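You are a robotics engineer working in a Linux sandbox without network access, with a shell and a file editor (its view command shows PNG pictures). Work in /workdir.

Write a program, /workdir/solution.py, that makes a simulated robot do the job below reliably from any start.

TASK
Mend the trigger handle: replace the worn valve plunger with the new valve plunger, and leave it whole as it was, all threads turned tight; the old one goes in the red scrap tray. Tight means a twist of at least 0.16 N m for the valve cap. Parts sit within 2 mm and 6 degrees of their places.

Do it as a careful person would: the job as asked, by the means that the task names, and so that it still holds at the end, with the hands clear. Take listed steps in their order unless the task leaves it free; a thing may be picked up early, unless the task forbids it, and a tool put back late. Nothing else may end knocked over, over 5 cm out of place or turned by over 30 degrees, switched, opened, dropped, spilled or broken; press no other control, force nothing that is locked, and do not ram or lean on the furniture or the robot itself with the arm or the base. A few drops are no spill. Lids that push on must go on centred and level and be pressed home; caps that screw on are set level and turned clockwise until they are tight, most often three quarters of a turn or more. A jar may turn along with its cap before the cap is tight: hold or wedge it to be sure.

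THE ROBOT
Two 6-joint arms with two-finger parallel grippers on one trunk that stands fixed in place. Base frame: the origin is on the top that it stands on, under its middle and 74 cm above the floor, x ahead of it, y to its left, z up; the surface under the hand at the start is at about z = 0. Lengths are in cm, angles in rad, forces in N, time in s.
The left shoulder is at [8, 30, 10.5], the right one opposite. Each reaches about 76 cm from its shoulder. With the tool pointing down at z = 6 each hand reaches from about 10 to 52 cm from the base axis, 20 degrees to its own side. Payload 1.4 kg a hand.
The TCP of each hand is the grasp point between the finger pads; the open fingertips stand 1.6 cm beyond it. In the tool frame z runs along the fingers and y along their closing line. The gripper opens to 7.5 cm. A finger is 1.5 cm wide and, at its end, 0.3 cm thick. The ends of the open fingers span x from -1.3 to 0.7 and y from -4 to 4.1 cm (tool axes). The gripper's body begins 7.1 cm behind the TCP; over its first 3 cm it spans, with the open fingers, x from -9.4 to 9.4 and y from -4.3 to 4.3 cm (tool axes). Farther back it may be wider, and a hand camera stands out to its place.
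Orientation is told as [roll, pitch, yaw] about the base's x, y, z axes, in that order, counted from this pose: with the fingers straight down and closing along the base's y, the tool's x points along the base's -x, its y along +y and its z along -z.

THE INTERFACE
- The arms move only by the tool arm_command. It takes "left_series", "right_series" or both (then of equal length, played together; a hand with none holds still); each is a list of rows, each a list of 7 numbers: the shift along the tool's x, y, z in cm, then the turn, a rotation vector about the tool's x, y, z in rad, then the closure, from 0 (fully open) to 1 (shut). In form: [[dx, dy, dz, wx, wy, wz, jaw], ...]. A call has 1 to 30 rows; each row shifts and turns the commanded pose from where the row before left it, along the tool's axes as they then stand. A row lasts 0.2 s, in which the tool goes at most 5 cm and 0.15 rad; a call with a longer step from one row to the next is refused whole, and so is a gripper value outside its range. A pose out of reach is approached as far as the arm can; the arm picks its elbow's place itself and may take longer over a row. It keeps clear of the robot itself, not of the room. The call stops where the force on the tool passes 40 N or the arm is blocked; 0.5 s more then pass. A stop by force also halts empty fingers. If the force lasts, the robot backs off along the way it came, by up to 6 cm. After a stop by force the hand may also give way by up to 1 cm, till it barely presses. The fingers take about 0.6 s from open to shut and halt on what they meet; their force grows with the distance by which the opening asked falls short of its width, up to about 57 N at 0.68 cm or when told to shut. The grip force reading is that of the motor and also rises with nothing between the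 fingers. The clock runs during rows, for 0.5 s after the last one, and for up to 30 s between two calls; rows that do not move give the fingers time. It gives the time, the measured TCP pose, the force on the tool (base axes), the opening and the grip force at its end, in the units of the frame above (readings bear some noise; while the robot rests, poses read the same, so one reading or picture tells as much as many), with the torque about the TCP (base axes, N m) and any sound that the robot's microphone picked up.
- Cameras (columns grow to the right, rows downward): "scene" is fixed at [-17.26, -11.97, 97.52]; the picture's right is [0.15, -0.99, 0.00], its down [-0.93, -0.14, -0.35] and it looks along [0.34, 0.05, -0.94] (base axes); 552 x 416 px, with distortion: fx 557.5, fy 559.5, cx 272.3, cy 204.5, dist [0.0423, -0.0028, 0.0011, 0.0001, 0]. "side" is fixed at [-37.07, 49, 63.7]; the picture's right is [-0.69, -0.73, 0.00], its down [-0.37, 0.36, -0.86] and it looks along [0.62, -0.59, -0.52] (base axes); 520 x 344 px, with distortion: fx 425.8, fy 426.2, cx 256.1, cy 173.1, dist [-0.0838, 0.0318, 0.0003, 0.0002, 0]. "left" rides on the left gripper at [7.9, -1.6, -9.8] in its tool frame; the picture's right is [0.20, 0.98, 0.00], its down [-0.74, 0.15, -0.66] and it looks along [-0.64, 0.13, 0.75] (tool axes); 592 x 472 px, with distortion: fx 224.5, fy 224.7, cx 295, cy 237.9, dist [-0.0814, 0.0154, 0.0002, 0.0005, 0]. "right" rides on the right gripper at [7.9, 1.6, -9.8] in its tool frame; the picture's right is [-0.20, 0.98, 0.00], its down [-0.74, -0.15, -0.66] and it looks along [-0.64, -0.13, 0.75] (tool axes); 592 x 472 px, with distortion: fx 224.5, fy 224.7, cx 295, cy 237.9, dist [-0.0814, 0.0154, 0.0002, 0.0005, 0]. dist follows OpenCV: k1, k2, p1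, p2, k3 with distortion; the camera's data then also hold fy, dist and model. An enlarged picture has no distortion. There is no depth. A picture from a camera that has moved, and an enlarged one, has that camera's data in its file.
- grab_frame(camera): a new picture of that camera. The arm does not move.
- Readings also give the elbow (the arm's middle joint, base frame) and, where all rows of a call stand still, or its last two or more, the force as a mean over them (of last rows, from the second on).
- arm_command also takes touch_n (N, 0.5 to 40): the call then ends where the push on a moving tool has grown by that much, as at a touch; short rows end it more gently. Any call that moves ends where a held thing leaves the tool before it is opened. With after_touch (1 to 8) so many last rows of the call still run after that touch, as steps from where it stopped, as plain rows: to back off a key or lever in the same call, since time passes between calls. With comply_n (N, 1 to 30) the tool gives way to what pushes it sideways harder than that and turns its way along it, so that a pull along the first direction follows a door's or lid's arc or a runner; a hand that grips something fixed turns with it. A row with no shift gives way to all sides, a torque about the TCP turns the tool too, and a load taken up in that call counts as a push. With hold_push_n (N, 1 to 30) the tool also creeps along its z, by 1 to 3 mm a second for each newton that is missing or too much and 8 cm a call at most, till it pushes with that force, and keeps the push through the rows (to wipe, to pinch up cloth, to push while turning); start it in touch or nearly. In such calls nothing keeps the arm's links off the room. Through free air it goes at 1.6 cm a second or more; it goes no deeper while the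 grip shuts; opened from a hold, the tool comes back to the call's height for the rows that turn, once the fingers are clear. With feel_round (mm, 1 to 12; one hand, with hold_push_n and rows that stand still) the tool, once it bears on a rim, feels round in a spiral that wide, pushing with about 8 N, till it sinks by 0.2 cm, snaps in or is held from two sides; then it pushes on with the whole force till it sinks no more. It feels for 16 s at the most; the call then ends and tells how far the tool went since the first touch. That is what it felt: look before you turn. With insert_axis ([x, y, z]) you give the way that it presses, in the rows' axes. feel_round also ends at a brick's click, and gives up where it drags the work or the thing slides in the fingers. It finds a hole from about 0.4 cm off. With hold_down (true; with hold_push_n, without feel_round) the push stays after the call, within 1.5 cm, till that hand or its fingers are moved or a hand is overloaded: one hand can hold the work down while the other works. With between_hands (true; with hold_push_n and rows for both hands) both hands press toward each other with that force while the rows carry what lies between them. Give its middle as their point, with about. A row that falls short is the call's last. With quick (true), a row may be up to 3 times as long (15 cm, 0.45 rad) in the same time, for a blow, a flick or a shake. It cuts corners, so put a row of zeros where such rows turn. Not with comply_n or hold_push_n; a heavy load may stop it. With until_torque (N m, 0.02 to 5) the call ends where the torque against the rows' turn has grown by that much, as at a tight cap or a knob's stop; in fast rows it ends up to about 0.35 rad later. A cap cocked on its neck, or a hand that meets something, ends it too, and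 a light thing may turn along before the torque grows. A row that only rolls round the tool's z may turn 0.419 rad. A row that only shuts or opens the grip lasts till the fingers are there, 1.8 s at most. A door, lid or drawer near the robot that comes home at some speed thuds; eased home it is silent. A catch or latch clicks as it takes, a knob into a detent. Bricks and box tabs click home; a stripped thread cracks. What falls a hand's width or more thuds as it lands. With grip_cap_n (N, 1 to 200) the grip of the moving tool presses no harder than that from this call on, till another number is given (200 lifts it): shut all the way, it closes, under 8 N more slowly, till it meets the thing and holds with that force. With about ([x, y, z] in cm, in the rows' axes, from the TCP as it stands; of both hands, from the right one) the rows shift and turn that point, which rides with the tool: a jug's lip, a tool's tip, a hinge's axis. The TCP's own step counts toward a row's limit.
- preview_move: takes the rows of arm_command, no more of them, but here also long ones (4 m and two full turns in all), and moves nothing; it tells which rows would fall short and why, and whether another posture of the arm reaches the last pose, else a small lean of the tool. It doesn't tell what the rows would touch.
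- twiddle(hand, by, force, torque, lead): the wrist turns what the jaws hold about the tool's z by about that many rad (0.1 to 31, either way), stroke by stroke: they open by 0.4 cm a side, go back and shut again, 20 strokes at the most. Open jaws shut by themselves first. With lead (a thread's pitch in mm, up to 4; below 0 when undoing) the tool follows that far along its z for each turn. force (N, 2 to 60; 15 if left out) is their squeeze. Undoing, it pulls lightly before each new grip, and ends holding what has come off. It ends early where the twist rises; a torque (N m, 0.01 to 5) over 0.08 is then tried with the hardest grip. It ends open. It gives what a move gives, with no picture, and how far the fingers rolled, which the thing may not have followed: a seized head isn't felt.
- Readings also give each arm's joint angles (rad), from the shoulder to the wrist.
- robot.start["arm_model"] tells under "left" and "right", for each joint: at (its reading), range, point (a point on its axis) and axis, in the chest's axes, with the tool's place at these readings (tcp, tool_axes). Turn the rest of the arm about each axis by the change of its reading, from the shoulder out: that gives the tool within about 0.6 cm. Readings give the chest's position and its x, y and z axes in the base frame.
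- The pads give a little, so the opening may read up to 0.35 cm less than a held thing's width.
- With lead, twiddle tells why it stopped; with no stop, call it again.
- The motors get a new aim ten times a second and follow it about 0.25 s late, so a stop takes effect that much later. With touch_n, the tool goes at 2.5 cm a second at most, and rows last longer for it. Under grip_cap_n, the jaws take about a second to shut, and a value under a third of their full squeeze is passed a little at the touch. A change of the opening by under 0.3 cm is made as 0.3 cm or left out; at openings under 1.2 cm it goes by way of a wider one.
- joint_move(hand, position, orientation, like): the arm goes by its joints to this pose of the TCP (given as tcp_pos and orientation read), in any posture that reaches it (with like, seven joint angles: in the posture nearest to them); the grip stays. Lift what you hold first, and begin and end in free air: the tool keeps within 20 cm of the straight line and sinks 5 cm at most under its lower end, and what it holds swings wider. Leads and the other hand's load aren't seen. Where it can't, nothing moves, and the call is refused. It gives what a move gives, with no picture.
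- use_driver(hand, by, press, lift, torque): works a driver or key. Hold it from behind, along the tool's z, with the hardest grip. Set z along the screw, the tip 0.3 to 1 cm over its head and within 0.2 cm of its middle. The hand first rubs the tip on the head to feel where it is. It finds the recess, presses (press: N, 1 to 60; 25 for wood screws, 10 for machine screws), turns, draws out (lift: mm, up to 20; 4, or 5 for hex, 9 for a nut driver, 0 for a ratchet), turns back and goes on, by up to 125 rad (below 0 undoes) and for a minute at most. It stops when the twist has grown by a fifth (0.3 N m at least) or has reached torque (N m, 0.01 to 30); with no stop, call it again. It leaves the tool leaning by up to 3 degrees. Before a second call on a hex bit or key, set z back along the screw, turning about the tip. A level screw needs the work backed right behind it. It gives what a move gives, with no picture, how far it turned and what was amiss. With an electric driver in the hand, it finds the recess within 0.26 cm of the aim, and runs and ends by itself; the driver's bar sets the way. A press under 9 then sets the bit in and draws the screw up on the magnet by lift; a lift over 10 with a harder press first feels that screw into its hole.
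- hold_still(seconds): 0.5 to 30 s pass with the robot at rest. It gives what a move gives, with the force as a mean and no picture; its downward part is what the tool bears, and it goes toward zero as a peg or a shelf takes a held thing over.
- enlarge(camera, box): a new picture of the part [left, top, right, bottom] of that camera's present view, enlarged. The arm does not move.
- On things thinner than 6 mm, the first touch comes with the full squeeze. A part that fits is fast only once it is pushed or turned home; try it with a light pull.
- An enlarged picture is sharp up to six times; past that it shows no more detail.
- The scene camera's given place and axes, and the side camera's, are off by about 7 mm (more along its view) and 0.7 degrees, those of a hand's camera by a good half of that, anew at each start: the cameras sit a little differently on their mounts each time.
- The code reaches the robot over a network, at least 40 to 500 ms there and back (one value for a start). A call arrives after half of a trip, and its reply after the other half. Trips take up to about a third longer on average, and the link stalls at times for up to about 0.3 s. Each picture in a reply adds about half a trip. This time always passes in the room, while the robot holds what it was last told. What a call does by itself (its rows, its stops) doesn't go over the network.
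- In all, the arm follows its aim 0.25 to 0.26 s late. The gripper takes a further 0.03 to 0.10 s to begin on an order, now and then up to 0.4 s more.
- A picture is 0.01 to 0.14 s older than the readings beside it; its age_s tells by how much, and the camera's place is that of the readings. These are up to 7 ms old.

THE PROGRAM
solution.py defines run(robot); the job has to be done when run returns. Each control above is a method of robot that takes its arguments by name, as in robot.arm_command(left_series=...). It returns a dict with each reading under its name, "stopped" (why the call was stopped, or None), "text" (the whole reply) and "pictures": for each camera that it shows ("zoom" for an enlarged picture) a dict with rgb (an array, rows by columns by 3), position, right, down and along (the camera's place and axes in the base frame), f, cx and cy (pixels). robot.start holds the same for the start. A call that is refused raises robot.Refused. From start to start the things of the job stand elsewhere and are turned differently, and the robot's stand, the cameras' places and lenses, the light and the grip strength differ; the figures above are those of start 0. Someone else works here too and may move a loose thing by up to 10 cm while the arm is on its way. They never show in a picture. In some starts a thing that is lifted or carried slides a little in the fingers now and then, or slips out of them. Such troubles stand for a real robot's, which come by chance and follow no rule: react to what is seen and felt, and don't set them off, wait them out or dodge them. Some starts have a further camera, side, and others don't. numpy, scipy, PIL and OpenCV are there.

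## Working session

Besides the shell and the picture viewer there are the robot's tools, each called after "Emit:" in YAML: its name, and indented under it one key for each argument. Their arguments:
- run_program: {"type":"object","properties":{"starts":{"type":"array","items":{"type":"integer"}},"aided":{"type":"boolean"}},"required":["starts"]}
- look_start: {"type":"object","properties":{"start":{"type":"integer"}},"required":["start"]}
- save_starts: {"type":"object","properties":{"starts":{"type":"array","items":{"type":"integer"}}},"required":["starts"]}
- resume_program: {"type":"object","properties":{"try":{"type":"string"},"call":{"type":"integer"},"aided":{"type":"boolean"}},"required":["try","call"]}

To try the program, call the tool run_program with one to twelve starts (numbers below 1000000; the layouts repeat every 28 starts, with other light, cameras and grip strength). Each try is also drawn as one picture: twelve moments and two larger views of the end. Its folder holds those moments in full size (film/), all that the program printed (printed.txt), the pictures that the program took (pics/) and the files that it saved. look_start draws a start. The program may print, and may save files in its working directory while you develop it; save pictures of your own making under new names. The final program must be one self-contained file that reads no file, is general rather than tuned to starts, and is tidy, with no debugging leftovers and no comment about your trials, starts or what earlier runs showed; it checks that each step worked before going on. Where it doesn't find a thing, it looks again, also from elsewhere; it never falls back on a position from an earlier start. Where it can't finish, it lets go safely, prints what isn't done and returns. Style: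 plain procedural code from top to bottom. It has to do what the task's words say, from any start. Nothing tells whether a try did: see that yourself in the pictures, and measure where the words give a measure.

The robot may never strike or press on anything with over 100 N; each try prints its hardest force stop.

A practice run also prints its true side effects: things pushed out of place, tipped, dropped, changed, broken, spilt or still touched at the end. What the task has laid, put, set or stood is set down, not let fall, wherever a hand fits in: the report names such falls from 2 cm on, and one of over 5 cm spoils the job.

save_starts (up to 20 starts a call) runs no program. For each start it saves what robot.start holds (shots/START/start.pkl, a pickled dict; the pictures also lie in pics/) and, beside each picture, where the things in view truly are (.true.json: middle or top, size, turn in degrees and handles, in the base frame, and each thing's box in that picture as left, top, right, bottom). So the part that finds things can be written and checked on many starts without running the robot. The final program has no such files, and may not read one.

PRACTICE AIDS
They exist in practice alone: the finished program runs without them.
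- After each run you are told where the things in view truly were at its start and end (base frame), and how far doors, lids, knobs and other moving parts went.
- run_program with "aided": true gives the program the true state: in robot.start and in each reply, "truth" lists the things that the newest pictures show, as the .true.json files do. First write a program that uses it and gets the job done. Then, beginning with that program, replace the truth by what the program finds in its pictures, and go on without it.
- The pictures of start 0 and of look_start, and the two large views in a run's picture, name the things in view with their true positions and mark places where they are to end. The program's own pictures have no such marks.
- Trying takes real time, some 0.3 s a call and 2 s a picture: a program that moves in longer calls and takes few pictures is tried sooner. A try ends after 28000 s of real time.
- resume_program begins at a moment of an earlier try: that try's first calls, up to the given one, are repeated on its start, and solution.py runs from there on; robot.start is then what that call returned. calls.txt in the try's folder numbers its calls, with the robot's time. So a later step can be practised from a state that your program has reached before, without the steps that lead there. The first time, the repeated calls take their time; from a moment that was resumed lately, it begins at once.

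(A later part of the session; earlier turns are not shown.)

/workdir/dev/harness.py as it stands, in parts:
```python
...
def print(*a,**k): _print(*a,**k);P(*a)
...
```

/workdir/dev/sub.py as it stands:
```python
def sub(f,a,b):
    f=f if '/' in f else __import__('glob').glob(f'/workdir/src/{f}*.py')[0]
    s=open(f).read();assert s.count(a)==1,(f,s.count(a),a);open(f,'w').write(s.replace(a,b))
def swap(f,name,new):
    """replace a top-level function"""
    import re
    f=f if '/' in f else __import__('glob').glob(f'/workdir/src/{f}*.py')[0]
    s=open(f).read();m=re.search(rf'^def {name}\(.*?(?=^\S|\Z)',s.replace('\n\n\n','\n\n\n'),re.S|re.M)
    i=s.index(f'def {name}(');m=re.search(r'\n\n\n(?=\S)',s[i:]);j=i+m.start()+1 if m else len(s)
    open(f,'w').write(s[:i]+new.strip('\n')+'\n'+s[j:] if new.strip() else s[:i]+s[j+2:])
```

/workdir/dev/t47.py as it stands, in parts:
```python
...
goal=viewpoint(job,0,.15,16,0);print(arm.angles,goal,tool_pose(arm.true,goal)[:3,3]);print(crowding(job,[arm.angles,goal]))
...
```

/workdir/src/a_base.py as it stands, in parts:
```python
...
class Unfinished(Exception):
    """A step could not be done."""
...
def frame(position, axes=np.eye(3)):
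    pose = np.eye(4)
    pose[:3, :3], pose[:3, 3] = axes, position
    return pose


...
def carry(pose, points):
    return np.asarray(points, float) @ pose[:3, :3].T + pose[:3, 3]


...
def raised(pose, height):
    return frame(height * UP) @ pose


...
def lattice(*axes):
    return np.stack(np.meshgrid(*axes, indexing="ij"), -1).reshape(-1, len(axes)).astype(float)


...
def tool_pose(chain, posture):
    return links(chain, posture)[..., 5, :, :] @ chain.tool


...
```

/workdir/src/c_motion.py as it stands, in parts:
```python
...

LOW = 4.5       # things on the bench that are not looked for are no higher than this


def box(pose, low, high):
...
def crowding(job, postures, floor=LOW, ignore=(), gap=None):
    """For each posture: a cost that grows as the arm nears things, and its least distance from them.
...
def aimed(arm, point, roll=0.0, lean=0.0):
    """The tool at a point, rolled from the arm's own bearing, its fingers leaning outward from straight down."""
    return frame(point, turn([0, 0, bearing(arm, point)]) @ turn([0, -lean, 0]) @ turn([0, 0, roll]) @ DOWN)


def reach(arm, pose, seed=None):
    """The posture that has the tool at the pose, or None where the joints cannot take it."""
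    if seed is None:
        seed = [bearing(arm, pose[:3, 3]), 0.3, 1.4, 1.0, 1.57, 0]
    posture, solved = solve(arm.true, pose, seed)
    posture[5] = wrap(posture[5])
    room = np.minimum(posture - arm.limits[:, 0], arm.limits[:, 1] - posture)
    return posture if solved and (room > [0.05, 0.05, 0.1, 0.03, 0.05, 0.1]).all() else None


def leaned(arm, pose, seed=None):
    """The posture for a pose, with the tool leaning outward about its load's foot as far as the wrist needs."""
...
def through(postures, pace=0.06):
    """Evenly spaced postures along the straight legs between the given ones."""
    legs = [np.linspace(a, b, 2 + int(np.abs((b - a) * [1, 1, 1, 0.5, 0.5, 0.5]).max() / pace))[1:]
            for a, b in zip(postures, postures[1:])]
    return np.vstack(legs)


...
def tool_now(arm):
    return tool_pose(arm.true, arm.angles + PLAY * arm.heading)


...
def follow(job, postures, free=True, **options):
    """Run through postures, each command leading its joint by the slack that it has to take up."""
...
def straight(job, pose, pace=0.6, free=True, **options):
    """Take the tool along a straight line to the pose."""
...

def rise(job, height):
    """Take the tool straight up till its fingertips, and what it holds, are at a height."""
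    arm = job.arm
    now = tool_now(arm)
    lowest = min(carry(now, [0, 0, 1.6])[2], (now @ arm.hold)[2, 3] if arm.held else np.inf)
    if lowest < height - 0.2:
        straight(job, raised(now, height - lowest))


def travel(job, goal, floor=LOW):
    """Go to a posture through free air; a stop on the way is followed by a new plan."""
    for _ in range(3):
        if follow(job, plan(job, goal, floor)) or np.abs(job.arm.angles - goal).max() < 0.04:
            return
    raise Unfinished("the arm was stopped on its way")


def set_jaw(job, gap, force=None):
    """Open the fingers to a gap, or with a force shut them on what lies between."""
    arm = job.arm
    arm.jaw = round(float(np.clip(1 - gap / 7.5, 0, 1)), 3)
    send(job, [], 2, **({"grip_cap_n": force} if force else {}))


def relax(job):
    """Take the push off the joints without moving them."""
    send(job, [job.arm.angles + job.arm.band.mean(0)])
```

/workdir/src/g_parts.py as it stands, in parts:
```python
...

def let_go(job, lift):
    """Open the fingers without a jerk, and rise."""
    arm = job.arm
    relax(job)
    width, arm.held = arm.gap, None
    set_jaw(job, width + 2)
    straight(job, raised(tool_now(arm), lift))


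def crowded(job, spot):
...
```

```bash
cd /workdir && cat src/h_cap.py src/i_run.py dev/harness.py dev/none.py dev/x3.py dev/sub.py dev/sum.py dev/ev.py dev/show.py dev/ld.py dev/lay.py
```

```text
# ---------------------------------------------------------------- turning the cap

PITCH = 0.2 / (2 * np.pi)       # how far the cap rises for each rad
TIGHT = 0.21                    # the twist in N m, beyond all friction, at which the cap counts as tight
TIGHT_SEAT = 6.0                # the height of the cap's foot when it is screwed home


def on_cap(job, foot, roll):
    """The tool's pose on the cap, whose foot is at a height."""
    spot = job.valve + foot * UP
    return frame(spot, turn([0, 0, bearing(job.arm, spot) + roll])) @ inverse(hold_of("cap", 0))


def stroke_range(job):
    """The longest run of rolls through which the hand is free to turn the cap."""
    rolls, best, run_of = np.linspace(-1.5, 1.5, 21), [], []
    for roll in rolls:
        posture = reach(job.arm, on_cap(job, TIGHT_SEAT, roll))
        free = posture is not None and crowding(job, posture, ignore=["valve"], gap=5)[1][0] > 0.3
        run_of = run_of + [roll] if free else []
        best = max(best, run_of, key=len)
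    if len(best) < 5:
        raise Unfinished("the hand has no room to turn the cap")
    return best[0], best[-1]


def roll_round(job, foot, start, end, lead=0.0, **options):
    """Roll the tool round the valve's axis, rising with the thread if it has a lead."""
    postures = [job.arm.angles]
    for roll in np.linspace(start, end, 2 + int(abs(end - start) / 0.13))[1:]:
        postures.append(leaned(job.arm, on_cap(job, foot + lead * (roll - start), roll), postures[-1]))
    return follow(job, postures[1:], not lead, **options)


def grip_cap(job, foot, roll, force):
    settle(job, on_cap(job, foot, roll), 0.12, 3)
    set_jaw(job, 0, force)
    if abs(job.arm.gap - PARTS["cap"].width) > 0.35:
        set_jaw(job, 5)
        raise Unfinished("the fingers did not get hold of the cap")


def come_to_cap(job, foot, roll):
    set_jaw(job, 5)
    travel(job, leaned(job.arm, raised(on_cap(job, foot, roll), 2.8)))
    straight(job, on_cap(job, foot, roll))


def unscrew(job):
    """Turn the cap back, stroke by stroke, till a light pull lifts it; ends with the cap in the hand."""
    arm, (first, last), cap = job.arm, stroke_range(job), PARTS["cap"]
    turned, foot = 0.0, TIGHT_SEAT
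    come_to_cap(job, foot, first)
    while turned < 45:
        grip_cap(job, foot, first, 45 if turned == 0 else cap.force)
        roll_round(job, foot, first, last, PITCH)
        turned += last - first
        foot = min(TIGHT_SEAT + PITCH * turned, cap.seat)
        before = tool_now(arm)
        straight(job, raised(before, 1.0), free=False)
        if tool_now(arm)[2, 3] - before[2, 3] > 0.6 and abs(arm.gap - cap.width) < 0.35:
            arm.held, arm.hold = "cap", hold_of("cap", 0)
            job.stack.remove("cap")
            straight(job, raised(on_cap(job, cap.seat, last), lift_of(job, "cap")), 0.4)
            check_hold(job)
            return
        straight(job, on_cap(job, foot, last), free=False)
        set_jaw(job, 4.8)
        roll_round(job, foot, last, first)
    raise Unfinished("the cap did not come off")


def twist_now(job, notable):
    """The twist on the tool about the upright; a notable one is read several times."""
    twists = [job.arm.torque[2]]
    while twists[0] > notable and len(twists) < 3:
        send(job, [])
        twists.append(job.arm.torque[2])
    return np.mean(twists)


def screw_down(job):
    """Turn the cap clockwise till it takes clearly more twist than it did while it ran freely."""
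    arm, (last, first) = job.arm, stroke_range(job)
    turned, foot, twists = 0.0, PARTS["cap"].seat, [0.12]
    come_to_cap(job, foot, first)
    while turned < 32:
        grip_cap(job, foot, first, 32 if turned < 21 else 45)
        rolls = np.linspace(first, last, 2 + int((first - last) / 0.55))
        for start, end in zip(rolls, rolls[1:]):
            roll_round(job, foot - 0.1, start, end, PITCH)
            turned += start - end
            foot = max(PARTS["cap"].seat - PITCH * turned, TIGHT_SEAT)
            twists.append(twist_now(job, np.median(twists) + 0.15))
            if twists[-1] > np.median(twists) + TIGHT:
                let_go(job, 3.5)
                return turned
            if arm.gap < 2:
                break
        set_jaw(job, 4.8)
        roll_round(job, foot, end, first)
    raise Unfinished("the cap did not get tight")


# ---------------------------------------------------------------- the job

def make_job(robot):
    start = robot.start
    return SimpleNamespace(robot=robot, arm=make_arm(start, "right"), other=make_arm(start, "left"), places={},
                           stack=["worn plunger", "spring", "cap"], shift=np.eye(4), views=[],
                           cameras=[name for name in ("scene", "side") if name in start["pictures"]])


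def mend(job):
    survey(job)
    calibrate(job)
    job.valve = job.places["handle"][:3, 3]
    search(job, "new plunger")
    unscrew(job)
    park(job, "cap")
    take_from_valve(job, "spring")
    park(job, "spring")
    if "tray" not in job.places:
        find_tray(job)
    take_from_valve(job, "worn plunger")
    scrap(job, "worn plunger")
    for name in ("new plunger", "spring", "cap"):
        take_from_bench(job, name)
        insert(job, name)
    screw_down(job)
    rise(job, 14)


def run(robot):
    job = make_job(robot)
    try:
        mend(job)
    except Unfinished as trouble:
        print("Not done:", trouble)


# ================= development harness =================
import pickle,time,traceback,sys,functools
np.set_printoptions(precision=2,suppress=True,linewidth=220)
LOG=[];DEV=SimpleNamespace(truth={},now={},clock=0,job=None,tag='',calls=0,depth=0,stack=[])
class Spy:
    def __init__(s,robot): s._r=robot;s.start=robot.start;s.Refused=robot.Refused;s.see(robot.start)
    def see(s,r):
        DEV.clock=r.get('clock',DEV.clock);DEV.reply=r
        if 'truth' in r and r.get('pictures'):
            DEV.now={t['name']:t for t in r['truth'] if 'centre' in t};DEV.truth.update(DEV.now)
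        if r is not s.start:
            ex=[l for l in r['text'].split('\n') if l and l.split(':')[0] not in r and not l.startswith('truth') and 'joints allow' not in l]
            if ex and not r.get('pictures'): P('   !!',ex)
    def __getattr__(s,k):
        def f(**a):
            r=getattr(s._r,k)(**a);DEV.calls+=1;s.see(r)
            if k=='joint_move': P('RESYNC')
            return r
        return f
TRACE=open('trace.txt','w');_print=print
def P(*a): _print(f'[{DEV.clock:.0f}s c{DEV.calls}]'+' '*len(DEV.stack),*a,file=TRACE,flush=True)
def print(*a,**k): _print(*a,**k);P(*a)
def brief(x):
    if isinstance(x,np.ndarray) and x.shape==(4,4): return f'{x[:3,3]} tilt{np.degrees(x[:2,2]).round(1)}'
    if isinstance(x,(float,np.floating)): return f'{x:.2f}'
    if isinstance(x,(tuple,list)): return '('+', '.join(brief(y) for y in x)+')'
    return str(x)
def state(job):
    a=job.arm;t=tool_now(a)
    return f'tcp {brief(t)} slack {(slack_of(a)*1e3).round().astype(int)} gap {a.gap}'+(f' foot {brief(t@a.hold)}' if a.held else '')
TN={'cap':'valve cap','spring':'valve spring','new plunger':'new valve plunger','worn plunger':'worn valve plunger'}
def true_of(name):
    t=DEV.now.get(TN[name]);return f"TRUE {t['centre']} tilt {t.get('tilt')} z {t.get('foot_top_z')}" if t else ''
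_look=look
def look(job,camera=None,box=None):
    v=_look(job,camera,box);a=job.arm
    LOG.append(dict(tag='/'.join(DEV.stack),cam=camera or a.hand,box=box,jpg=cv2.imencode('.png',v.rgb)[1],pose=v.pose.copy(),lens=v.lens,dist=v.dist,angles=a.angles.copy(),heading=a.heading.copy(),slack=slack_of(a),tcp=a.tcp.copy(),true=a.true,camera=a.camera,gap=a.gap,held=a.held,hold=a.hold,truth=DEV.now,clock=DEV.clock,call=DEV.calls,places=dict(job.places),stack=list(job.stack),tool=tool_now(a)))
    return v
MOVES=[];_note=note
def note(job,reply):
    a=job.arm;before=a.angles;cmd=a.command
    try: return _note(job,reply)
    finally: MOVES.append(dict(tag='/'.join(DEV.stack),clock=DEV.clock,call=DEV.calls,before=before,q=a.angles,slack=slack_of(a),band=a.band.copy(),F=a.force,T=a.torque,gap=a.gap,held=a.held,tool=tool_now(a)))
_fit_part=fit_part
def fit_part(view,name,guess,spread,lowest=0.0):
    f=_fit_part(view,name,guess,spread,lowest);LOG[-1].setdefault('fits',[]).append(dict(name=name,guess=guess,spread=spread,lowest=lowest,fit=f))
    P('fit',name,f'share {f.share:.2f} n {f.fitting} at {brief(f.pose)} d {(f.pose-guess)[:3,3]}' if f else 'NONE',true_of(name));return f
def trace(name,show_state=False,enter=False):
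    fn=globals()[name]
    def w(job,*a,**k):
        DEV.job=job;args=' '.join(brief(x) for x in a if not(isinstance(x,np.ndarray) and x.shape in((4,4),(6,))))
        if enter: P('>',name,args);snap(job)
        DEV.stack.append(name)
        try: r=fn(job,*a,**k)
        finally: DEV.stack.pop()
        P(name,args,'->',brief(r),state(job) if show_state else '');return r
    globals()[name]=w
def snap(job):
    d={k:v for k,v in vars(job).items() if k!='robot'}
    d['views']=[SimpleNamespace(**{**vars(v),'maps':None}) for v in job.views]
    d['start']={k:v for k,v in job.robot.start.items()}
    pickle.dump(d,open(f'job_{DEV.calls}.pkl','wb'))
for _n in('search','unscrew','park','take_from_valve','take_from_bench','scrap','insert','screw_down'):
    if _n in globals(): trace(_n,enter=True)
for _n in('settle','lower','stir','close_on','travel','roll_round'): trace(_n,True)
for _n in('lookout','sight','crowded','stroke_range','twist_now'): trace(_n)
_cal=calibrate
def calibrate(job):
    DEV.stack.append('cal');P({k:step_of(v)[[0,1,5]] for k,v in job.places.items()});_cal(job);DEV.stack.pop();a=job.arm
    P('cal',a.hand,np.degrees(a.read.zero-a.true.zero).round(1),'H',step_of(job.places['handle'])[[0,1,5]],getattr(job,'misses',np.zeros(0)).round(1),true_of('cap'))
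_run=run
def run(robot):
    try: _run(Spy(robot))
    except Exception: traceback.print_exc(file=sys.stdout)
    pickle.dump(LOG,open('log.pkl','wb'));pickle.dump(MOVES,open('moves.pkl','wb'));P('END')

def restore(robot,run_name,call):
    d=pickle.load(open(f'/workdir/runs/{run_name}/job_{call}.pkl','rb'));now=robot.start
    robot.start=d.pop('start',None) or pickle.load(open(f"/workdir/shots/{run_name.split('start')[1]}/start.pkl",'rb'))
    job=SimpleNamespace(robot=robot,**d);DEV.calls=call;before=job.arm.tcp;take_readings(job.arm,now);P('restored, off by',(job.arm.tcp-before)[:3,3]);return job

def _run(robot):
    job=restore(robot,'018_start7',110);arm=job.arm
    for q in([.1,.4,1.15,1.3,1.55,0],[.1,.4,1.15,1.45,1.55,0],[.1,.4,1.15,1.45,1.55,.96],[-.43,.4,1.15,1.45,1.55,.96],[-.43,.4,1.15,1.36,1.55,.96],[-.43,.6,.9,1.36,1.55,.96],[-.43,.75,.7,1.36,1.55,.96],[-.43,.85,.55,1.36,1.55,.96],[-.43,.85,.55,1.36,1.55,0],[-.1,.85,.55,1.36,1.55,0],[-.1,.85,.55,1.36,1.55,.96],[-.1,.9,.45,1.36,1.55,.96]):
        follow(job,through([arm.angles,np.array(q)],.1),free=False);print(q,arm.angles,(slack_of(arm)*1e3).round(),tool_now(arm)[:3,3],arm.force,arm.torque,DEV.reply['stopped'])
def sub(f,a,b):
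    f=f if '/' in f else __import__('glob').glob(f'/workdir/src/{f}*.py')[0]
    s=open(f).read();assert s.count(a)==1,(f,s.count(a),a);open(f,'w').write(s.replace(a,b))
def swap(f,name,new):
    """replace a top-level function"""
    import re
    f=f if '/' in f else __import__('glob').glob(f'/workdir/src/{f}*.py')[0]
    s=open(f).read();m=re.search(rf'^def {name}\(.*?(?=^\S|\Z)',s.replace('\n\n\n','\n\n\n'),re.S|re.M)
    i=s.index(f'def {name}(');m=re.search(r'\n\n\n(?=\S)',s[i:]);j=i+m.start()+1 if m else len(s)
    open(f,'w').write(s[:i]+new.strip('\n')+'\n'+s[j:] if new.strip() else s[:i]+s[j+2:])
import sys,glob,re
for d in sorted(glob.glob(f'/workdir/runs/{sys.argv[1]}_*'),key=lambda d:int(d.split('start')[1])):
    try: T=open(d+'/trace.txt').read().split('\n')
    except Exception: print(d,'no trace');continue
    n=lambda p:sum(bool(re.search(p,l)) for l in T)
    print(d.split('/')[-1],T[-2][:16],'stir',n(r'\] *stir'),'none',n('NONE'),'resync',n('RESYNC'),'!!',n('!!'),'search',n('> search'),[l.split('->')[1].strip() for l in T if re.search(r'\] *screw_down',l)],open(d+'/printed.txt').read()[-200:].strip())
exec(open('/workdir/dev/ld.py').read())
for r in sorted(glob.glob(f'runs/{sys.argv[1]}_*')):
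    L=pickle.load(open(r+'/log.pkl','rb'));last={};out=[]
    for e in L:
        for f in e.get('fits',[]):
            if f['fit']:
                d=step_of(inverse(f['guess'])@f['fit'].pose);h=inverse(e['tool'])@f['fit'].pose
                if e['held'] and (np.linalg.norm(d[:3])>.25 or np.linalg.norm(d[3:])>.04): out.append(f"  c{e['call']} {e['tag']} {f['name']} held d {d[:3]} {np.degrees(d[3:5])}")
                if not e['held'] and np.linalg.norm(d[:2])>1: out.append(f"  c{e['call']} {e['tag']} {f['name']} d {d[:3]}")
        for n,t in e['truth'].items():
            c=np.array(t['centre'])
            if n in last and np.linalg.norm(c-last[n][0])>.6 and abs(c[2]-last[n][0][2])<.3 and c[2]<2.5 or n in last and ('valve' not in n) and np.linalg.norm(c-last[n][0])>.2: out.append(f"  moved {n} {last[n]} -> {c} c{e['call']}")
            last[n]=c,e['call']
    print(r,*out,sep='\n')
exec(open('/workdir/dev/ld.py').read())
L=log_of(sys.argv[1]);calls=[int(x) for x in sys.argv[3:]];ims=[]
for e in L:
    if e['call'] in calls:
        im=e['view'].rgb[:,:,::-1].copy();cv2.putText(im,f"{e['call']} {e['tag'][-24:]}",(5,18),0,.55,(0,0,255),2);ims.append(im)
sheet(ims,int(sys.argv[2]))
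import glob,pickle,sys,time,os
sys.path.insert(0,'/workdir/dev');from lay import truth as TR
for _f in sorted(glob.glob('/workdir/src/*.py')): exec(compile(open(_f).read(),_f,'exec'))
np.set_printoptions(precision=2,suppress=True,linewidth=200)
def start_of(s): return pickle.load(open(f'/workdir/shots/{s}/start.pkl','rb'))
def sheet(ims,cols,out='/workdir/dev/m.png'):
    w=max(i.shape[1] for i in ims);h=max(i.shape[0] for i in ims);T=[np.pad(i,((0,h-i.shape[0]),(0,w-i.shape[1]),(0,0))) for i in ims]
    while len(T)%cols: T.append(0*T[0])
    cv2.imwrite(out,np.vstack([np.hstack(T[i:i+cols]) for i in range(0,len(T),cols)]))
def drawfit(view,model,pose,S=1):
    im=cv2.resize(view.rgb[:,:,::-1],None,fx=S,fy=S,interpolation=cv2.INTER_CUBIC).copy()
    e=model(carry(inverse(pose),view.pose[:3,3]));u,n,seen=edge_pixels(view,pose,e)
    for p,s in zip(u,seen):
        if abs(p).max()<2000: cv2.circle(im,tuple(np.round((p+.5)*S-.5).astype(int).tolist()),1,(255,0,255) if s else (0,255,255),-1)
    return im
def log_of(run):
    L=pickle.load(open(f'/workdir/runs/{run}/log.pkl','rb'))
    for e in L:
        e['view']=SimpleNamespace(rgb=cv2.imdecode(e['jpg'],1),pose=e['pose'].copy(),lens=e['lens'],dist=e['dist'],maps=None,robot=None,grip=None,specks={})
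    return L
def refine(items,model_of,g,steps,spread_g=None,rounds=5,widths=(2,1.5),extra=None):
    """items: namespaces view,image,pose,prior,spread,grain,arg ; model_of(g,arg)->model(eye). BA over dict g (keys in steps)."""
    keys=list(steps);g0=dict(g)
    for it in range(rounds):
        H=np.diag([1/steps[k]**2 for k in keys]);b=-H@np.array([g[k]-g0[k] for k in keys]);n=0;tot=0;rs=[]
        for d in items:
            m=model_of(g,d.arg);f=fit_edges(d.view,d.image,m,d.pose,d.prior,d.spread,widths,d.grain);d.pose=f.pose;d.fit=f
            if f.share<getattr(d,'least',.5): continue
            eye=carry(inverse(d.pose),d.view.pose[:3,3]);E=m(eye);u,nr,seen=edge_pixels(d.view,d.pose,E)
            ms,fo=find_edges(d.image,u,nr,E,widths[-1],d.grain);ok=fo&seen;t=u+nr*ms[:,None]
            def res(E,pose): return np.r_[((project(d.view,carry(pose,E[ok,:3]))-t[ok])*nr[ok]).sum(1)/d.grain/.5,step_of(inverse(d.prior)@pose)/d.spread]
            r=res(E,d.pose);Jg=[]
            for k in keys:
                E2=model_of({**g,k:g[k]+1e-4},d.arg)(eye)
                Jg.append((res(E2,d.pose)-r)/1e-4 if len(E2)==len(E) else 0*r)
            Jg=np.array(Jg).T;Jp=np.array([(res(E,d.pose@nudge(s))-r)/1e-4 for s in 1e-4*np.eye(6)]).T
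            K=np.eye(len(MIXES))[E[ok,9].astype(int)];nb=len(MIXES)
            Jp=np.vstack([np.c_[Jp,np.vstack([K,np.zeros((6,nb))])],np.c_[np.zeros((nb,6)),2*np.eye(nb)]]);Jg=np.vstack([Jg,np.zeros((nb,len(keys)))]);r=np.r_[r,np.zeros(nb)]
            w=np.r_[1/np.sqrt(1+(r[:ok.sum()]/1.0)**2),np.ones(6+nb)];Jg*=w[:,None];Jp*=w[:,None];r=r*w
            Q=lambda X:X-Jp@np.linalg.lstsq(Jp,X,rcond=None)[0]
            H+=Jg.T@Q(Jg);b-=Jg.T@Q(r);n+=1;tot+=f.share
        dx=np.linalg.solve(H,b)
        for k,v in zip(keys,dx): g[k]+=v
        print(it,n,round(tot/max(n,1),3),'maxstep',np.abs(dx).max().round(3),flush=True)
    print({k:round(float(v),3) for k,v in g.items()});print('sd',dict(zip(keys,np.sqrt(np.diag(np.linalg.inv(H))).round(3).tolist())))
    return g
def recal(run,s,verbose=False):
    """calibrate again from a log, as the program would; returns arm, other, handle, log"""
    L=log_of(run);h=L[0]['cam'];st=start_of(s);a=make_arm(st,h);o=make_arm(st,'left' if h=='right' else 'right');cam0=a.camera;H=L[0]['places']['handle'];exp=step_of(H)[[0,1,5]];S=[];pics=[st['pictures'][h]]
    for e in L:
        if e['tag']!='cal' or e['box']: continue
        v=e['view'];a.angles=e['angles'];a.heading=e['heading'];pics.append({**pics[0],'rgb':v.rgb});F=fit_fingers(pics,cam0)
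        if not S: a.camera=inverse(F.pose)
        v.pose=tool_now(a)@a.camera;v.robot=robot_depth(v,[a,o]);guess=H
        if len(S)<2:
            place,score=locate([v],HANDLE_PROBES,.6,guess[:2,3],8);guess=flat(*place) if score>.4 else guess
        f=fit_handle(v,guess,rough=len(S)<4)
        if f:
            if verbose: print('   ',round(f.share,2),round(F.share,2),step_of(inverse(guess@frame(9*UP))@f.pose@frame(9*UP))*[1,1,1,57,57,57])
            S.append(make_sighting(a,v,f));a.true,a.camera,H,ms=solve_calibration(a,S,F,exp)
    print(run,len(S),np.degrees(a.read.zero-a.true.zero).round(1),step_of(a.true.tool@inverse(a.read.tool)).round(3),step_of(H)[[0,1,5]],TR(s)['valve cap']['centre'],ms.round(1))
    for e in L:
        a.angles=e['angles'];a.heading=e['heading'];a.gap=e['gap'];e['view'].pose=tool_now(a)@a.camera;e['view'].robot=robot_depth(e['view'],[a,o]);e['tool']=tool_now(a)
    return a,o,H,L
import json,glob,numpy as np,pickle
def truth(s):
    T={}
    for f in glob.glob(f'/workdir/shots/{s}/pics/*.true.json'):
        d=json.load(open(f))
        for t in (d if isinstance(d,list) else d.get('things',d)):
            if 'centre' in t: T[t['name']]=t
    return T
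if __name__=='__main__':
    print(open(glob.glob('/workdir/shots/0/pics/*scene.true.json')[0]).read()[:1500])
    for s in range(28):
        T=truth(s);st=pickle.load(open(f'/workdir/shots/{s}/start.pkl','rb'))
        print(s,' | '.join(f"{k.split()[-1][:5]} {T[k]['centre'][0]:.1f},{T[k]['centre'][1]:.1f} y{T[k].get('yaw')}" if k in T else '-' for k in ('valve cap','new valve plunger','red scrap tray','leaflet','spares board')),np.round(st['left_tcp_pos']),np.round(st['right_tcp_pos']))
```

```bash
cd /workdir && cp -r src dev/src_ctx6 && cat dev/t47.py dev/t30.py && python dev/lay.py | tail -28
```

```text
exec(open('/workdir/dev/ld.py').read())
st=start_of(6);job=make_job(SimpleNamespace(start=st));survey(job);arm=job.arm
goal=viewpoint(job,0,.15,16,0);print(arm.angles,goal,tool_pose(arm.true,goal)[:3,3]);print(crowding(job,[arm.angles,goal]))
c,r=arm_spheres(arm,arm.angles,arm.gap)
for n,(m,b) in obstacles(job).items():
    d=box_distance(b,c)[0]-r;print(n,d.min().round(1),d.argmin())
print(crowding(job,through([arm.angles,goal]))[1])
import sys;sys.path.insert(0,'/workdir/dev')
from ld import *
for s in range(28):
    t0=time.time();st=start_of(s);job=make_job(SimpleNamespace(start=st));T=TR(s)
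    c=T['valve cap'];job.places['handle']=flat(*c['centre'][:2],np.radians(c['yaw']))
    for k,n in(('leaflet','leaflet'),('tray','red scrap tray')): job.places[k]=flat(*T[n]['centre'][:2],np.radians(T[n]['yaw']))
    job.places['new plunger']=frame([*T['new valve plunger']['centre'][:2],0])
    if c['centre'][1]>0: job.arm,job.other=job.other,job.arm
    job.valve=job.places['handle'][:3,3];a=job.arm;out=[s,np.round(stroke_range(job),2)]
    def g(n):
        try:
            p,h=choose_grip(job,n);return f"{n[:4]} roll {wrap(step_of(p)[5]-bearing(a,p[:3,3])):.1f} lean {np.arccos(-h[2,2]):.2f}"
        except Unfinished as e: return str(e)
    a.gap=3.2;job.stack=['worn plunger'];out.append(g('worn plunger'));job.stack=[];out.append(g('new plunger'))
    a.held='worn plunger';a.hold=hold_of('worn plunger',0);a.gap=.8
    try: t=tray_stance(job);out.append(f'tray lean {np.arccos(-t[2,2]):.2f}')
    except Unfinished as e: out.append(str(e))
    print(*out,round(time.time()-t0,1))
0 cap 14.5,-20.0 y-90.0 | plung 22.5,-24.8 y138.0 | tray 17.3,8.9 y-115.0 | leafl 40.9,-11.7 y-81.0 | board 12.0,-43.5 y-90.0 [40. 29. 12.] [ 31. -29.  13.]
1 cap 14.5,-20.0 y-90.0 | plung 12.5,-49.5 y132.0 | tray 22.0,1.4 y-54.0 | leafl 47.9,-20.7 y-90.0 | board 12.0,-44.7 y-68.0 [40. 29. 12.] [ 39. -22.  13.]
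2 cap 14.5,20.0 y-90.0 | plung 15.2,3.3 y-116.0 | tray 16.5,47.9 y-104.0 | leafl 36.4,27.1 y-85.0 | board 12.0,-3.5 y-90.0 [24. 46. 11.] [ 40. -29.  12.]
3 cap 14.5,20.0 y-90.0 | plung 21.2,13.1 y76.0 | tray 13.1,49.6 y-93.0 | leafl 39.3,29.5 y-97.0 | board 12.0,-3.5 y-90.0 [29. 37. 13.] [ 40. -29.  12.]
4 cap 14.5,-20.0 y-90.0 | plung 22.1,-27.9 y24.0 | tray 16.4,9.9 y-121.0 | leafl 41.2,-26.1 y-75.0 | board 12.0,-43.5 y-90.0 [40. 29. 12.] [ 31. -30.  13.]
5 cap 14.5,20.0 y-90.0 | plung 6.5,3.6 y17.0 | tray 9.2,50.2 y-125.0 | leafl 39.4,33.0 y-75.0 | board 12.0,-3.5 y-90.0 [30. 24. 13.] [ 40. -29.  12.]
6 cap 14.5,10.0 y-90.0 | plung 15.1,-6.6 y76.0 | tray 19.7,36.3 y-85.0 | leafl 39.0,4.3 y-83.0 | board 12.0,-13.5 y-90.0 [40. 30. 11.] [ 40. -29.  12.]
7 cap 39.2,-24.4 y135.0 | plung 16.8,0.3 y95.0 | tray 58.3,-47.6 y108.0 | leafl 25.2,-53.6 y140.0 | board 24.4,-6.0 y135.0 [40. 29. 10.] [ 40. -29.  13.]
8 cap 14.5,20.0 y-90.0 | plung 25.8,12.8 y-11.0 | tray 12.7,47.8 y-60.0 | leafl 41.6,22.4 y-92.0 | board 12.0,-3.5 y-90.0 [31. 29. 14.] [ 40. -29.  12.]
9 cap 14.5,-20.0 y-90.0 | plung 6.0,-12.6 y30.0 | tray 22.6,8.2 y-120.0 | leafl 35.3,-28.4 y-71.0 | board 12.0,-43.5 y-90.0 [40. 29. 12.] [ 24. -46.  12.]
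10 cap 14.5,-20.0 y-90.0 | plung 9.9,-55.8 y176.0 | tray 20.5,12.1 y-97.0 | leafl 47.8,-26.3 y-89.0 | board 12.0,-43.5 y-90.0 [40. 29. 12.] [ 31. -29.  12.]
11 cap 14.5,20.0 y-90.0 | plung 21.5,17.9 y180.0 | tray 10.8,52.5 y-92.0 | leafl 40.4,21.4 y-81.0 | board 12.0,-3.5 y-90.0 [30. 24. 13.] [ 40. -29.  12.]
12 cap 39.2,-24.4 y135.0 | plung 8.0,-12.4 y45.0 | tray 67.5,-37.4 y108.0 | leafl 30.1,-47.6 y122.0 | board 24.4,-6.0 y135.0 [40. 29. 11.] [ 31. -29.  18.]
13 cap 39.2,-24.4 y135.0 | plung 45.1,-22.8 y-139.0 | tray 60.5,-31.2 y98.0 | leafl 24.3,-55.1 y140.0 | board 24.4,-6.0 y135.0 [40. 29. 11.] [ 40. -29.  12.]
14 cap 14.5,20.0 y-90.0 | plung 19.2,15.5 y128.0 | tray 10.6,48.9 y-61.0 | leafl 46.1,21.7 y-73.0 | board 12.0,-3.5 y-90.0 [31. 29. 13.] [ 40. -29.  12.]
15 cap 14.5,20.0 y-90.0 | plung 19.4,-4.0 y-94.0 | tray 6.4,49.6 y-97.0 | leafl 42.3,24.3 y-93.0 | board 12.0,-3.5 y-90.0 [31. 29. 13.] [ 40. -29.  12.]
16 cap 39.2,-24.4 y135.0 | plung 11.8,-18.4 y-46.0 | tray 60.5,-32.8 y129.0 | leafl 30.6,-49.6 y128.0 | board 24.4,-6.0 y135.0 [40. 29. 11.] [ 40. -29.  12.]
17 cap 14.5,20.0 y-90.0 | plung 11.7,3.7 y92.0 | tray 17.4,53.0 y-112.0 | leafl 46.7,23.6 y-71.0 | board 12.0,-3.5 y-90.0 [31. 29. 13.] [ 40. -29.  12.]
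18 cap 39.2,24.4 y45.0 | plung 52.1,31.3 y-6.0 | tray 38.4,4.0 y59.0 | leafl 27.3,52.6 y30.0 | board 57.6,39.2 y45.0 [40. 29. 11.] [ 40. -29.  12.]
19 cap 14.5,-20.0 y-90.0 | plung 20.9,-18.3 y101.0 | tray 12.1,11.7 y-96.0 | leafl 40.5,-27.3 y-71.0 | board 12.0,-43.5 y-90.0 [40. 29. 13.] [ 31. -30.  14.]
20 cap 14.5,20.0 y-90.0 | plung 22.2,-1.0 y24.0 | tray 16.7,48.6 y-62.0 | leafl 40.2,21.2 y-103.0 | board 12.0,-3.5 y-90.0 [31. 29. 13.] [ 40. -29.  12.]
21 cap 14.5,-20.0 y-90.0 | plung 22.9,-57.6 y10.0 | tray 14.6,6.8 y-92.0 | leafl 45.6,-26.6 y-94.0 | board 12.0,-43.5 y-90.0 [40. 29. 12.] [ 31. -29.  12.]
22 cap 14.5,20.0 y-90.0 | plung 22.1,18.3 y93.0 | tray 10.9,48.0 y-99.0 | leafl 40.4,25.1 y-90.0 | board 12.0,-3.5 y-90.0 [31. 29. 14.] [ 40. -29.  12.]
23 cap 14.5,20.0 y-90.0 | plung 21.0,1.4 y-43.0 | tray 7.1,52.2 y-128.0 | leafl 46.0,8.2 y-82.0 | board 12.0,-3.5 y-90.0 [31. 29. 12.] [ 40. -29.  12.]
24 cap 14.5,-20.0 y-90.0 | plung 21.6,-38.9 y171.0 | tray 12.6,12.6 y-124.0 | leafl 37.3,-30.6 y-82.0 | board 12.0,-43.5 y-90.0 [40. 29. 12.] [ 24. -46.  12.]
25 cap 14.5,20.0 y-90.0 | plung 20.9,22.3 y41.0 | tray 12.7,49.5 y-115.0 | leafl 41.3,24.0 y-103.0 | board 12.0,-3.5 y-90.0 [31. 29. 14.] [ 40. -29.  12.]
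26 cap 14.5,20.0 y-90.0 | plung 10.3,-15.0 y-49.0 | tray 21.9,51.1 y-111.0 | leafl 36.4,8.6 y-92.0 | board 12.0,-3.5 y-90.0 [29. 37. 11.] [ 40. -29.  12.]
27 cap 14.5,20.0 y-90.0 | plung 22.1,19.6 y115.0 | tray 10.7,51.4 y-83.0 | leafl 46.4,17.5 y-84.0 | board 12.0,-3.5 y-90.0 [31. 29. 13.] [ 40. -29.  12.]
```

```bash
cd /workdir && cat > dev/e1.py <<'EOF'
exec(open('dev/sub.py').read())
sub('c','''    room = np.minimum(posture - arm.limits[:, 0], arm.limits[:, 1] - posture)
    return posture if solved and (room > [0.05, 0.05, 0.1, 0.03, 0.05, 0.1]).all() else None''',
'''    room = np.minimum(posture - arm.limits[:, 0], arm.limits[:, 1] - posture)
    within = (room > [0.05, 0.05, 0.1, 0.03, 0.05, 0.1]).all() and posture[2] > LEAST_BEND
    return posture if solved and within else None''')
sub('c','''LOW = 4.5       # things on the bench that are not looked for are no higher than this
''','''LOW = 4.5           # things on the bench that are not looked for are no higher than this
LEAST_BEND = 0.75   # with a straighter elbow, friction reads as a great force on the tool
''')
swap('c','plan','''
def plan(job, goal):
    """The least crowded way from the present posture to the goal, straight or with the arm drawn in, or None."""
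    arm = job.arm
    start = arm.angles
    ends_cost, ends_room = crowding(job, [start, goal])

    def rate(way):
        steps = through(way)
        cost, room = crowding(job, steps)
        squeeze = max(min(ends_room.min(), 0.5) - room.min(), 0)
        return 0.03 * len(steps) + np.maximum(cost - ends_cost.max(), 0).sum() + 10 * squeeze, squeeze

    ways = [[start, goal]]
    rates = [rate(ways[0])]
    if rates[0][0] > 0.03 * len(through(ways[0])) + 0.05:
        for lift in (2, 4, 7):
            first, last = (leaned(arm, raised(tool_pose(arm.true, end), lift), end) for end in (start, goal))
            ways += [[start, *vias, goal] for vias in ([first], [last], [first, last])
                     if all(via is not None for via in vias)]
        for radius, height, lean in ((15, 15, 0.1), (20, 20, 0.3), (28, 15, 0.1), (26, 25, 0.5), (36, 20, 0.4)):
            drawn = reach(arm, aimed(arm, arm.true.points[0] * [1, 1, 0] + [radius, 0, height], 0, lean))
            if drawn is None:
                continue
            for roll in (start[5], goal[5], -1.4, 0, 1.4):
                first, last = (np.r_[end[0], drawn[1:5], roll] for end in (start, goal))
                ways += [[start, *vias, goal] for vias in ([first], [last], [(first + last) / 2], [first, last])]
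        rates += [rate(way) for way in ways[1:]]
    best = int(np.argmin([cost for cost, _ in rates]))
    return through(ways[best], 0.1) if rates[best][1] < 1 else None
''')
swap('c','rise','''
def rise(job, height):
    """Take the tool straight up till its fingertips, and what it holds, are at a height."""
    arm = job.arm
    for _ in range(4):
        now = tool_now(arm)
        lowest = min(carry(now, [0, 0, 1.6])[2], (now @ arm.hold)[2, 3] if arm.held else np.inf)
        if lowest > height - 0.5:
            return
        straight(job, raised(now, height - lowest))


def edge_away(job):
    """Take the tool a little way toward where the arm has the most room."""
    arm = job.arm
    near = [leaned(arm, frame(shift) @ tool_now(arm), arm.angles) for shift in lattice([-4, 0, 4], [-4, 0, 4], [0, 2])]
    ways = [through([arm.angles, posture], 0.03) for posture in near if posture is not None]
    if ways:
        follow(job, min(ways, key=lambda way: crowding(job, way)[0].mean()))
''')
swap('c','travel','''
def travel(job, goal):
    """Go to a posture through free air; a stop on the way is followed by a new plan."""
    for _ in range(0 if goal is None else 6):
        rise(job, LOW)
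        way = plan(job, goal)
        if way is None:
            edge_away(job)
        elif follow(job, way) or np.abs(job.arm.angles - goal).max() < 0.04:
            return
    raise Unfinished("the arm found no free way")
''')
swap('g','let_go','''
def let_go(job, lift):
    """Open the fingers without a jerk, and rise."""
    arm = job.arm
    relax(job)
    width, arm.held = arm.gap, None
    set_jaw(job, width + 2)
    rise(job, carry(tool_now(arm), [0, 0, 1.6])[2] + lift)
''')
EOF
python dev/e1.py && grep -n "travel(" src/*.py | grep -v "def " && cat >> dev/t47.py <<'EOF'
w=plan(job,goal);print(None if w is None else crowding(job,w)[1])
EOF
python dev/t47.py; python dev/t30.py
```

```text
src/e_calib.py:115:        travel(job, posture)
src/f_find.py:82:        travel(job, min(options, key=lambda option: option[0])[1])
src/g_parts.py:73:        travel(job, leaned(arm, raised(pose @ inverse(hold), CARRY)))
src/g_parts.py:98:        travel(job, leaned(arm, raised(tool, lift)))
src/g_parts.py:145:        travel(job, leaned(arm, raised(pose @ inverse(arm.hold), CARRY)))
src/g_parts.py:181:        travel(job, leaned(arm, raised(tool, CARRY + 1)))
src/g_parts.py:213:        travel(job, leaned(arm, raised(pose @ inverse(arm.hold), lift)))
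src/h_cap.py:47:    travel(job, leaned(job.arm, raised(on_cap(job, foot, roll), 2.8)))
[-0.    0.44  1.33  1.37  1.59 -0.01] [ 1.15 -0.19  1.84  1.34  1.57 -0.  ] [14.6 10.7 16. ]
(array([2.48, 0.  ]), array([0.58, 3.72]))
foot 21.2 0
post 22.0 0
leaflet 0.6 20
handle 3.8 2
valve 13.3 0
tray 7.4 2
[-1.02 -1.81 -3.1  -2.92 -1.64 -1.78 -1.31 -1.48 -1.56  0.01  1.61  3.24  3.94  3.96  3.98  4.01  3.95  3.86  3.78  3.72]
None
0 [-1.5  1.5] worn roll -0.2 lean 0.00 new  roll -0.2 lean 0.00 tray lean 0.00 0.3
1 [-1.5  1.5] worn roll -0.2 lean 0.00 new  roll 0.0 lean 0.00 tray lean 0.00 0.3
2 [-1.5  1.5] worn roll 0.2 lean 0.00 new  roll 0.0 lean 0.00 tray lean 0.00 0.4
3 [-1.5  1.5] worn roll 0.2 lean 0.00 new  roll -0.4 lean 0.00 tray lean nan 0.4
4 [-1.5  1.5] worn roll -0.2 lean 0.00 new  roll -0.6 lean 0.00 tray lean 0.00 0.4
5 [-1.5  1.5] worn roll 0.2 lean 0.00 new  roll 1.2 lean 0.15 tray lean 0.00 1.2
6 [-1.5  1.5] worn roll -0.2 lean 0.00 new  roll 0.4 lean 0.00 tray lean 0.00 0.4
7 [-1.5  1.5] worn roll 0.0 lean 0.00 new  roll 0.0 lean 0.00 tray lean 0.26 3.5
8 [-1.5  1.5] worn roll 0.2 lean 0.00 new  roll -0.6 lean 0.00 tray lean 0.00 0.4
9 [-1.5  1.5] worn roll -0.2 lean 0.00 new  roll -1.0 lean 0.00 tray lean 0.00 0.4
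10 [-1.5  1.5] worn roll -0.2 lean 0.00 new  roll 0.0 lean 0.00 tray lean 0.00 0.9
11 [-1.5  1.5] worn roll 0.2 lean 0.00 new  roll 0.0 lean 0.00 tray lean 0.00 0.4
12 [0.15 1.5 ] worn roll 0.0 lean 0.45 new  roll -0.6 lean 0.00 tray lean 0.58 4.6
13 [-1.5  1.5] worn roll 0.0 lean 0.00 new  roll 0.0 lean 0.00 tray lean 0.32 3.1
14 [-1.5  1.5] worn roll 0.2 lean 0.00 new  roll 0.8 lean 0.00 tray lean 0.00 0.4
15 [-1.5  1.5] worn roll 0.2 lean 0.00 new  roll 0.0 lean 0.00 tray lean 0.00 1.6
16 [-1.5  1.5] worn roll 0.6 lean 0.00 new  roll -1.0 lean 0.00 tray lean 0.32 3.2
17 [-1.5  1.5] worn roll 0.2 lean 0.00 new  roll 0.2 lean 0.00 tray lean 0.00 0.4
18 [-1.5  1.5] worn roll 0.0 lean 0.00 new  roll -1.2 lean 0.00 tray lean 0.00 0.4
19 [-1.5  1.5] worn roll -0.2 lean 0.00 new  roll 0.8 lean 0.00 tray lean 0.00 0.4
20 [-1.5  1.5] worn roll 0.2 lean 0.00 new  roll 0.0 lean 0.00 tray lean 0.00 0.3
21 [-1.5  1.5] worn roll -0.2 lean 0.00 new  roll 0.0 lean 0.00 tray lean 0.00 0.2
22 [-1.5  1.5] worn roll 0.2 lean 0.00 new  roll 0.0 lean 0.00 tray lean 0.00 0.3
23 [-1.5  1.5] worn roll 0.2 lean 0.00 new  roll 0.0 lean 0.00 tray lean 0.00 1.4
24 [-1.5  1.5] worn roll -0.2 lean 0.00 new  roll -0.4 lean 0.00 tray lean 0.00 0.5
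25 [-1.5  1.5] worn roll 0.2 lean 0.00 new  roll 0.4 lean 0.00 tray lean 0.00 0.4
26 [-1.5  1.5] worn roll 0.2 lean 0.00 new  roll 1.6 lean 0.00 tray lean 0.00 0.9
27 [-1.5  1.5] worn roll 0.2 lean 0.00 new  roll 0.0 lean 0.00 tray lean 0.00 0.4/workdir/dev/t30.py:16: RuntimeWarning: invalid value encountered in arccos
  try: t=tray_stance(job);out.append(f'tray lean {np.arccos(-t[2,2]):.2f}')
```

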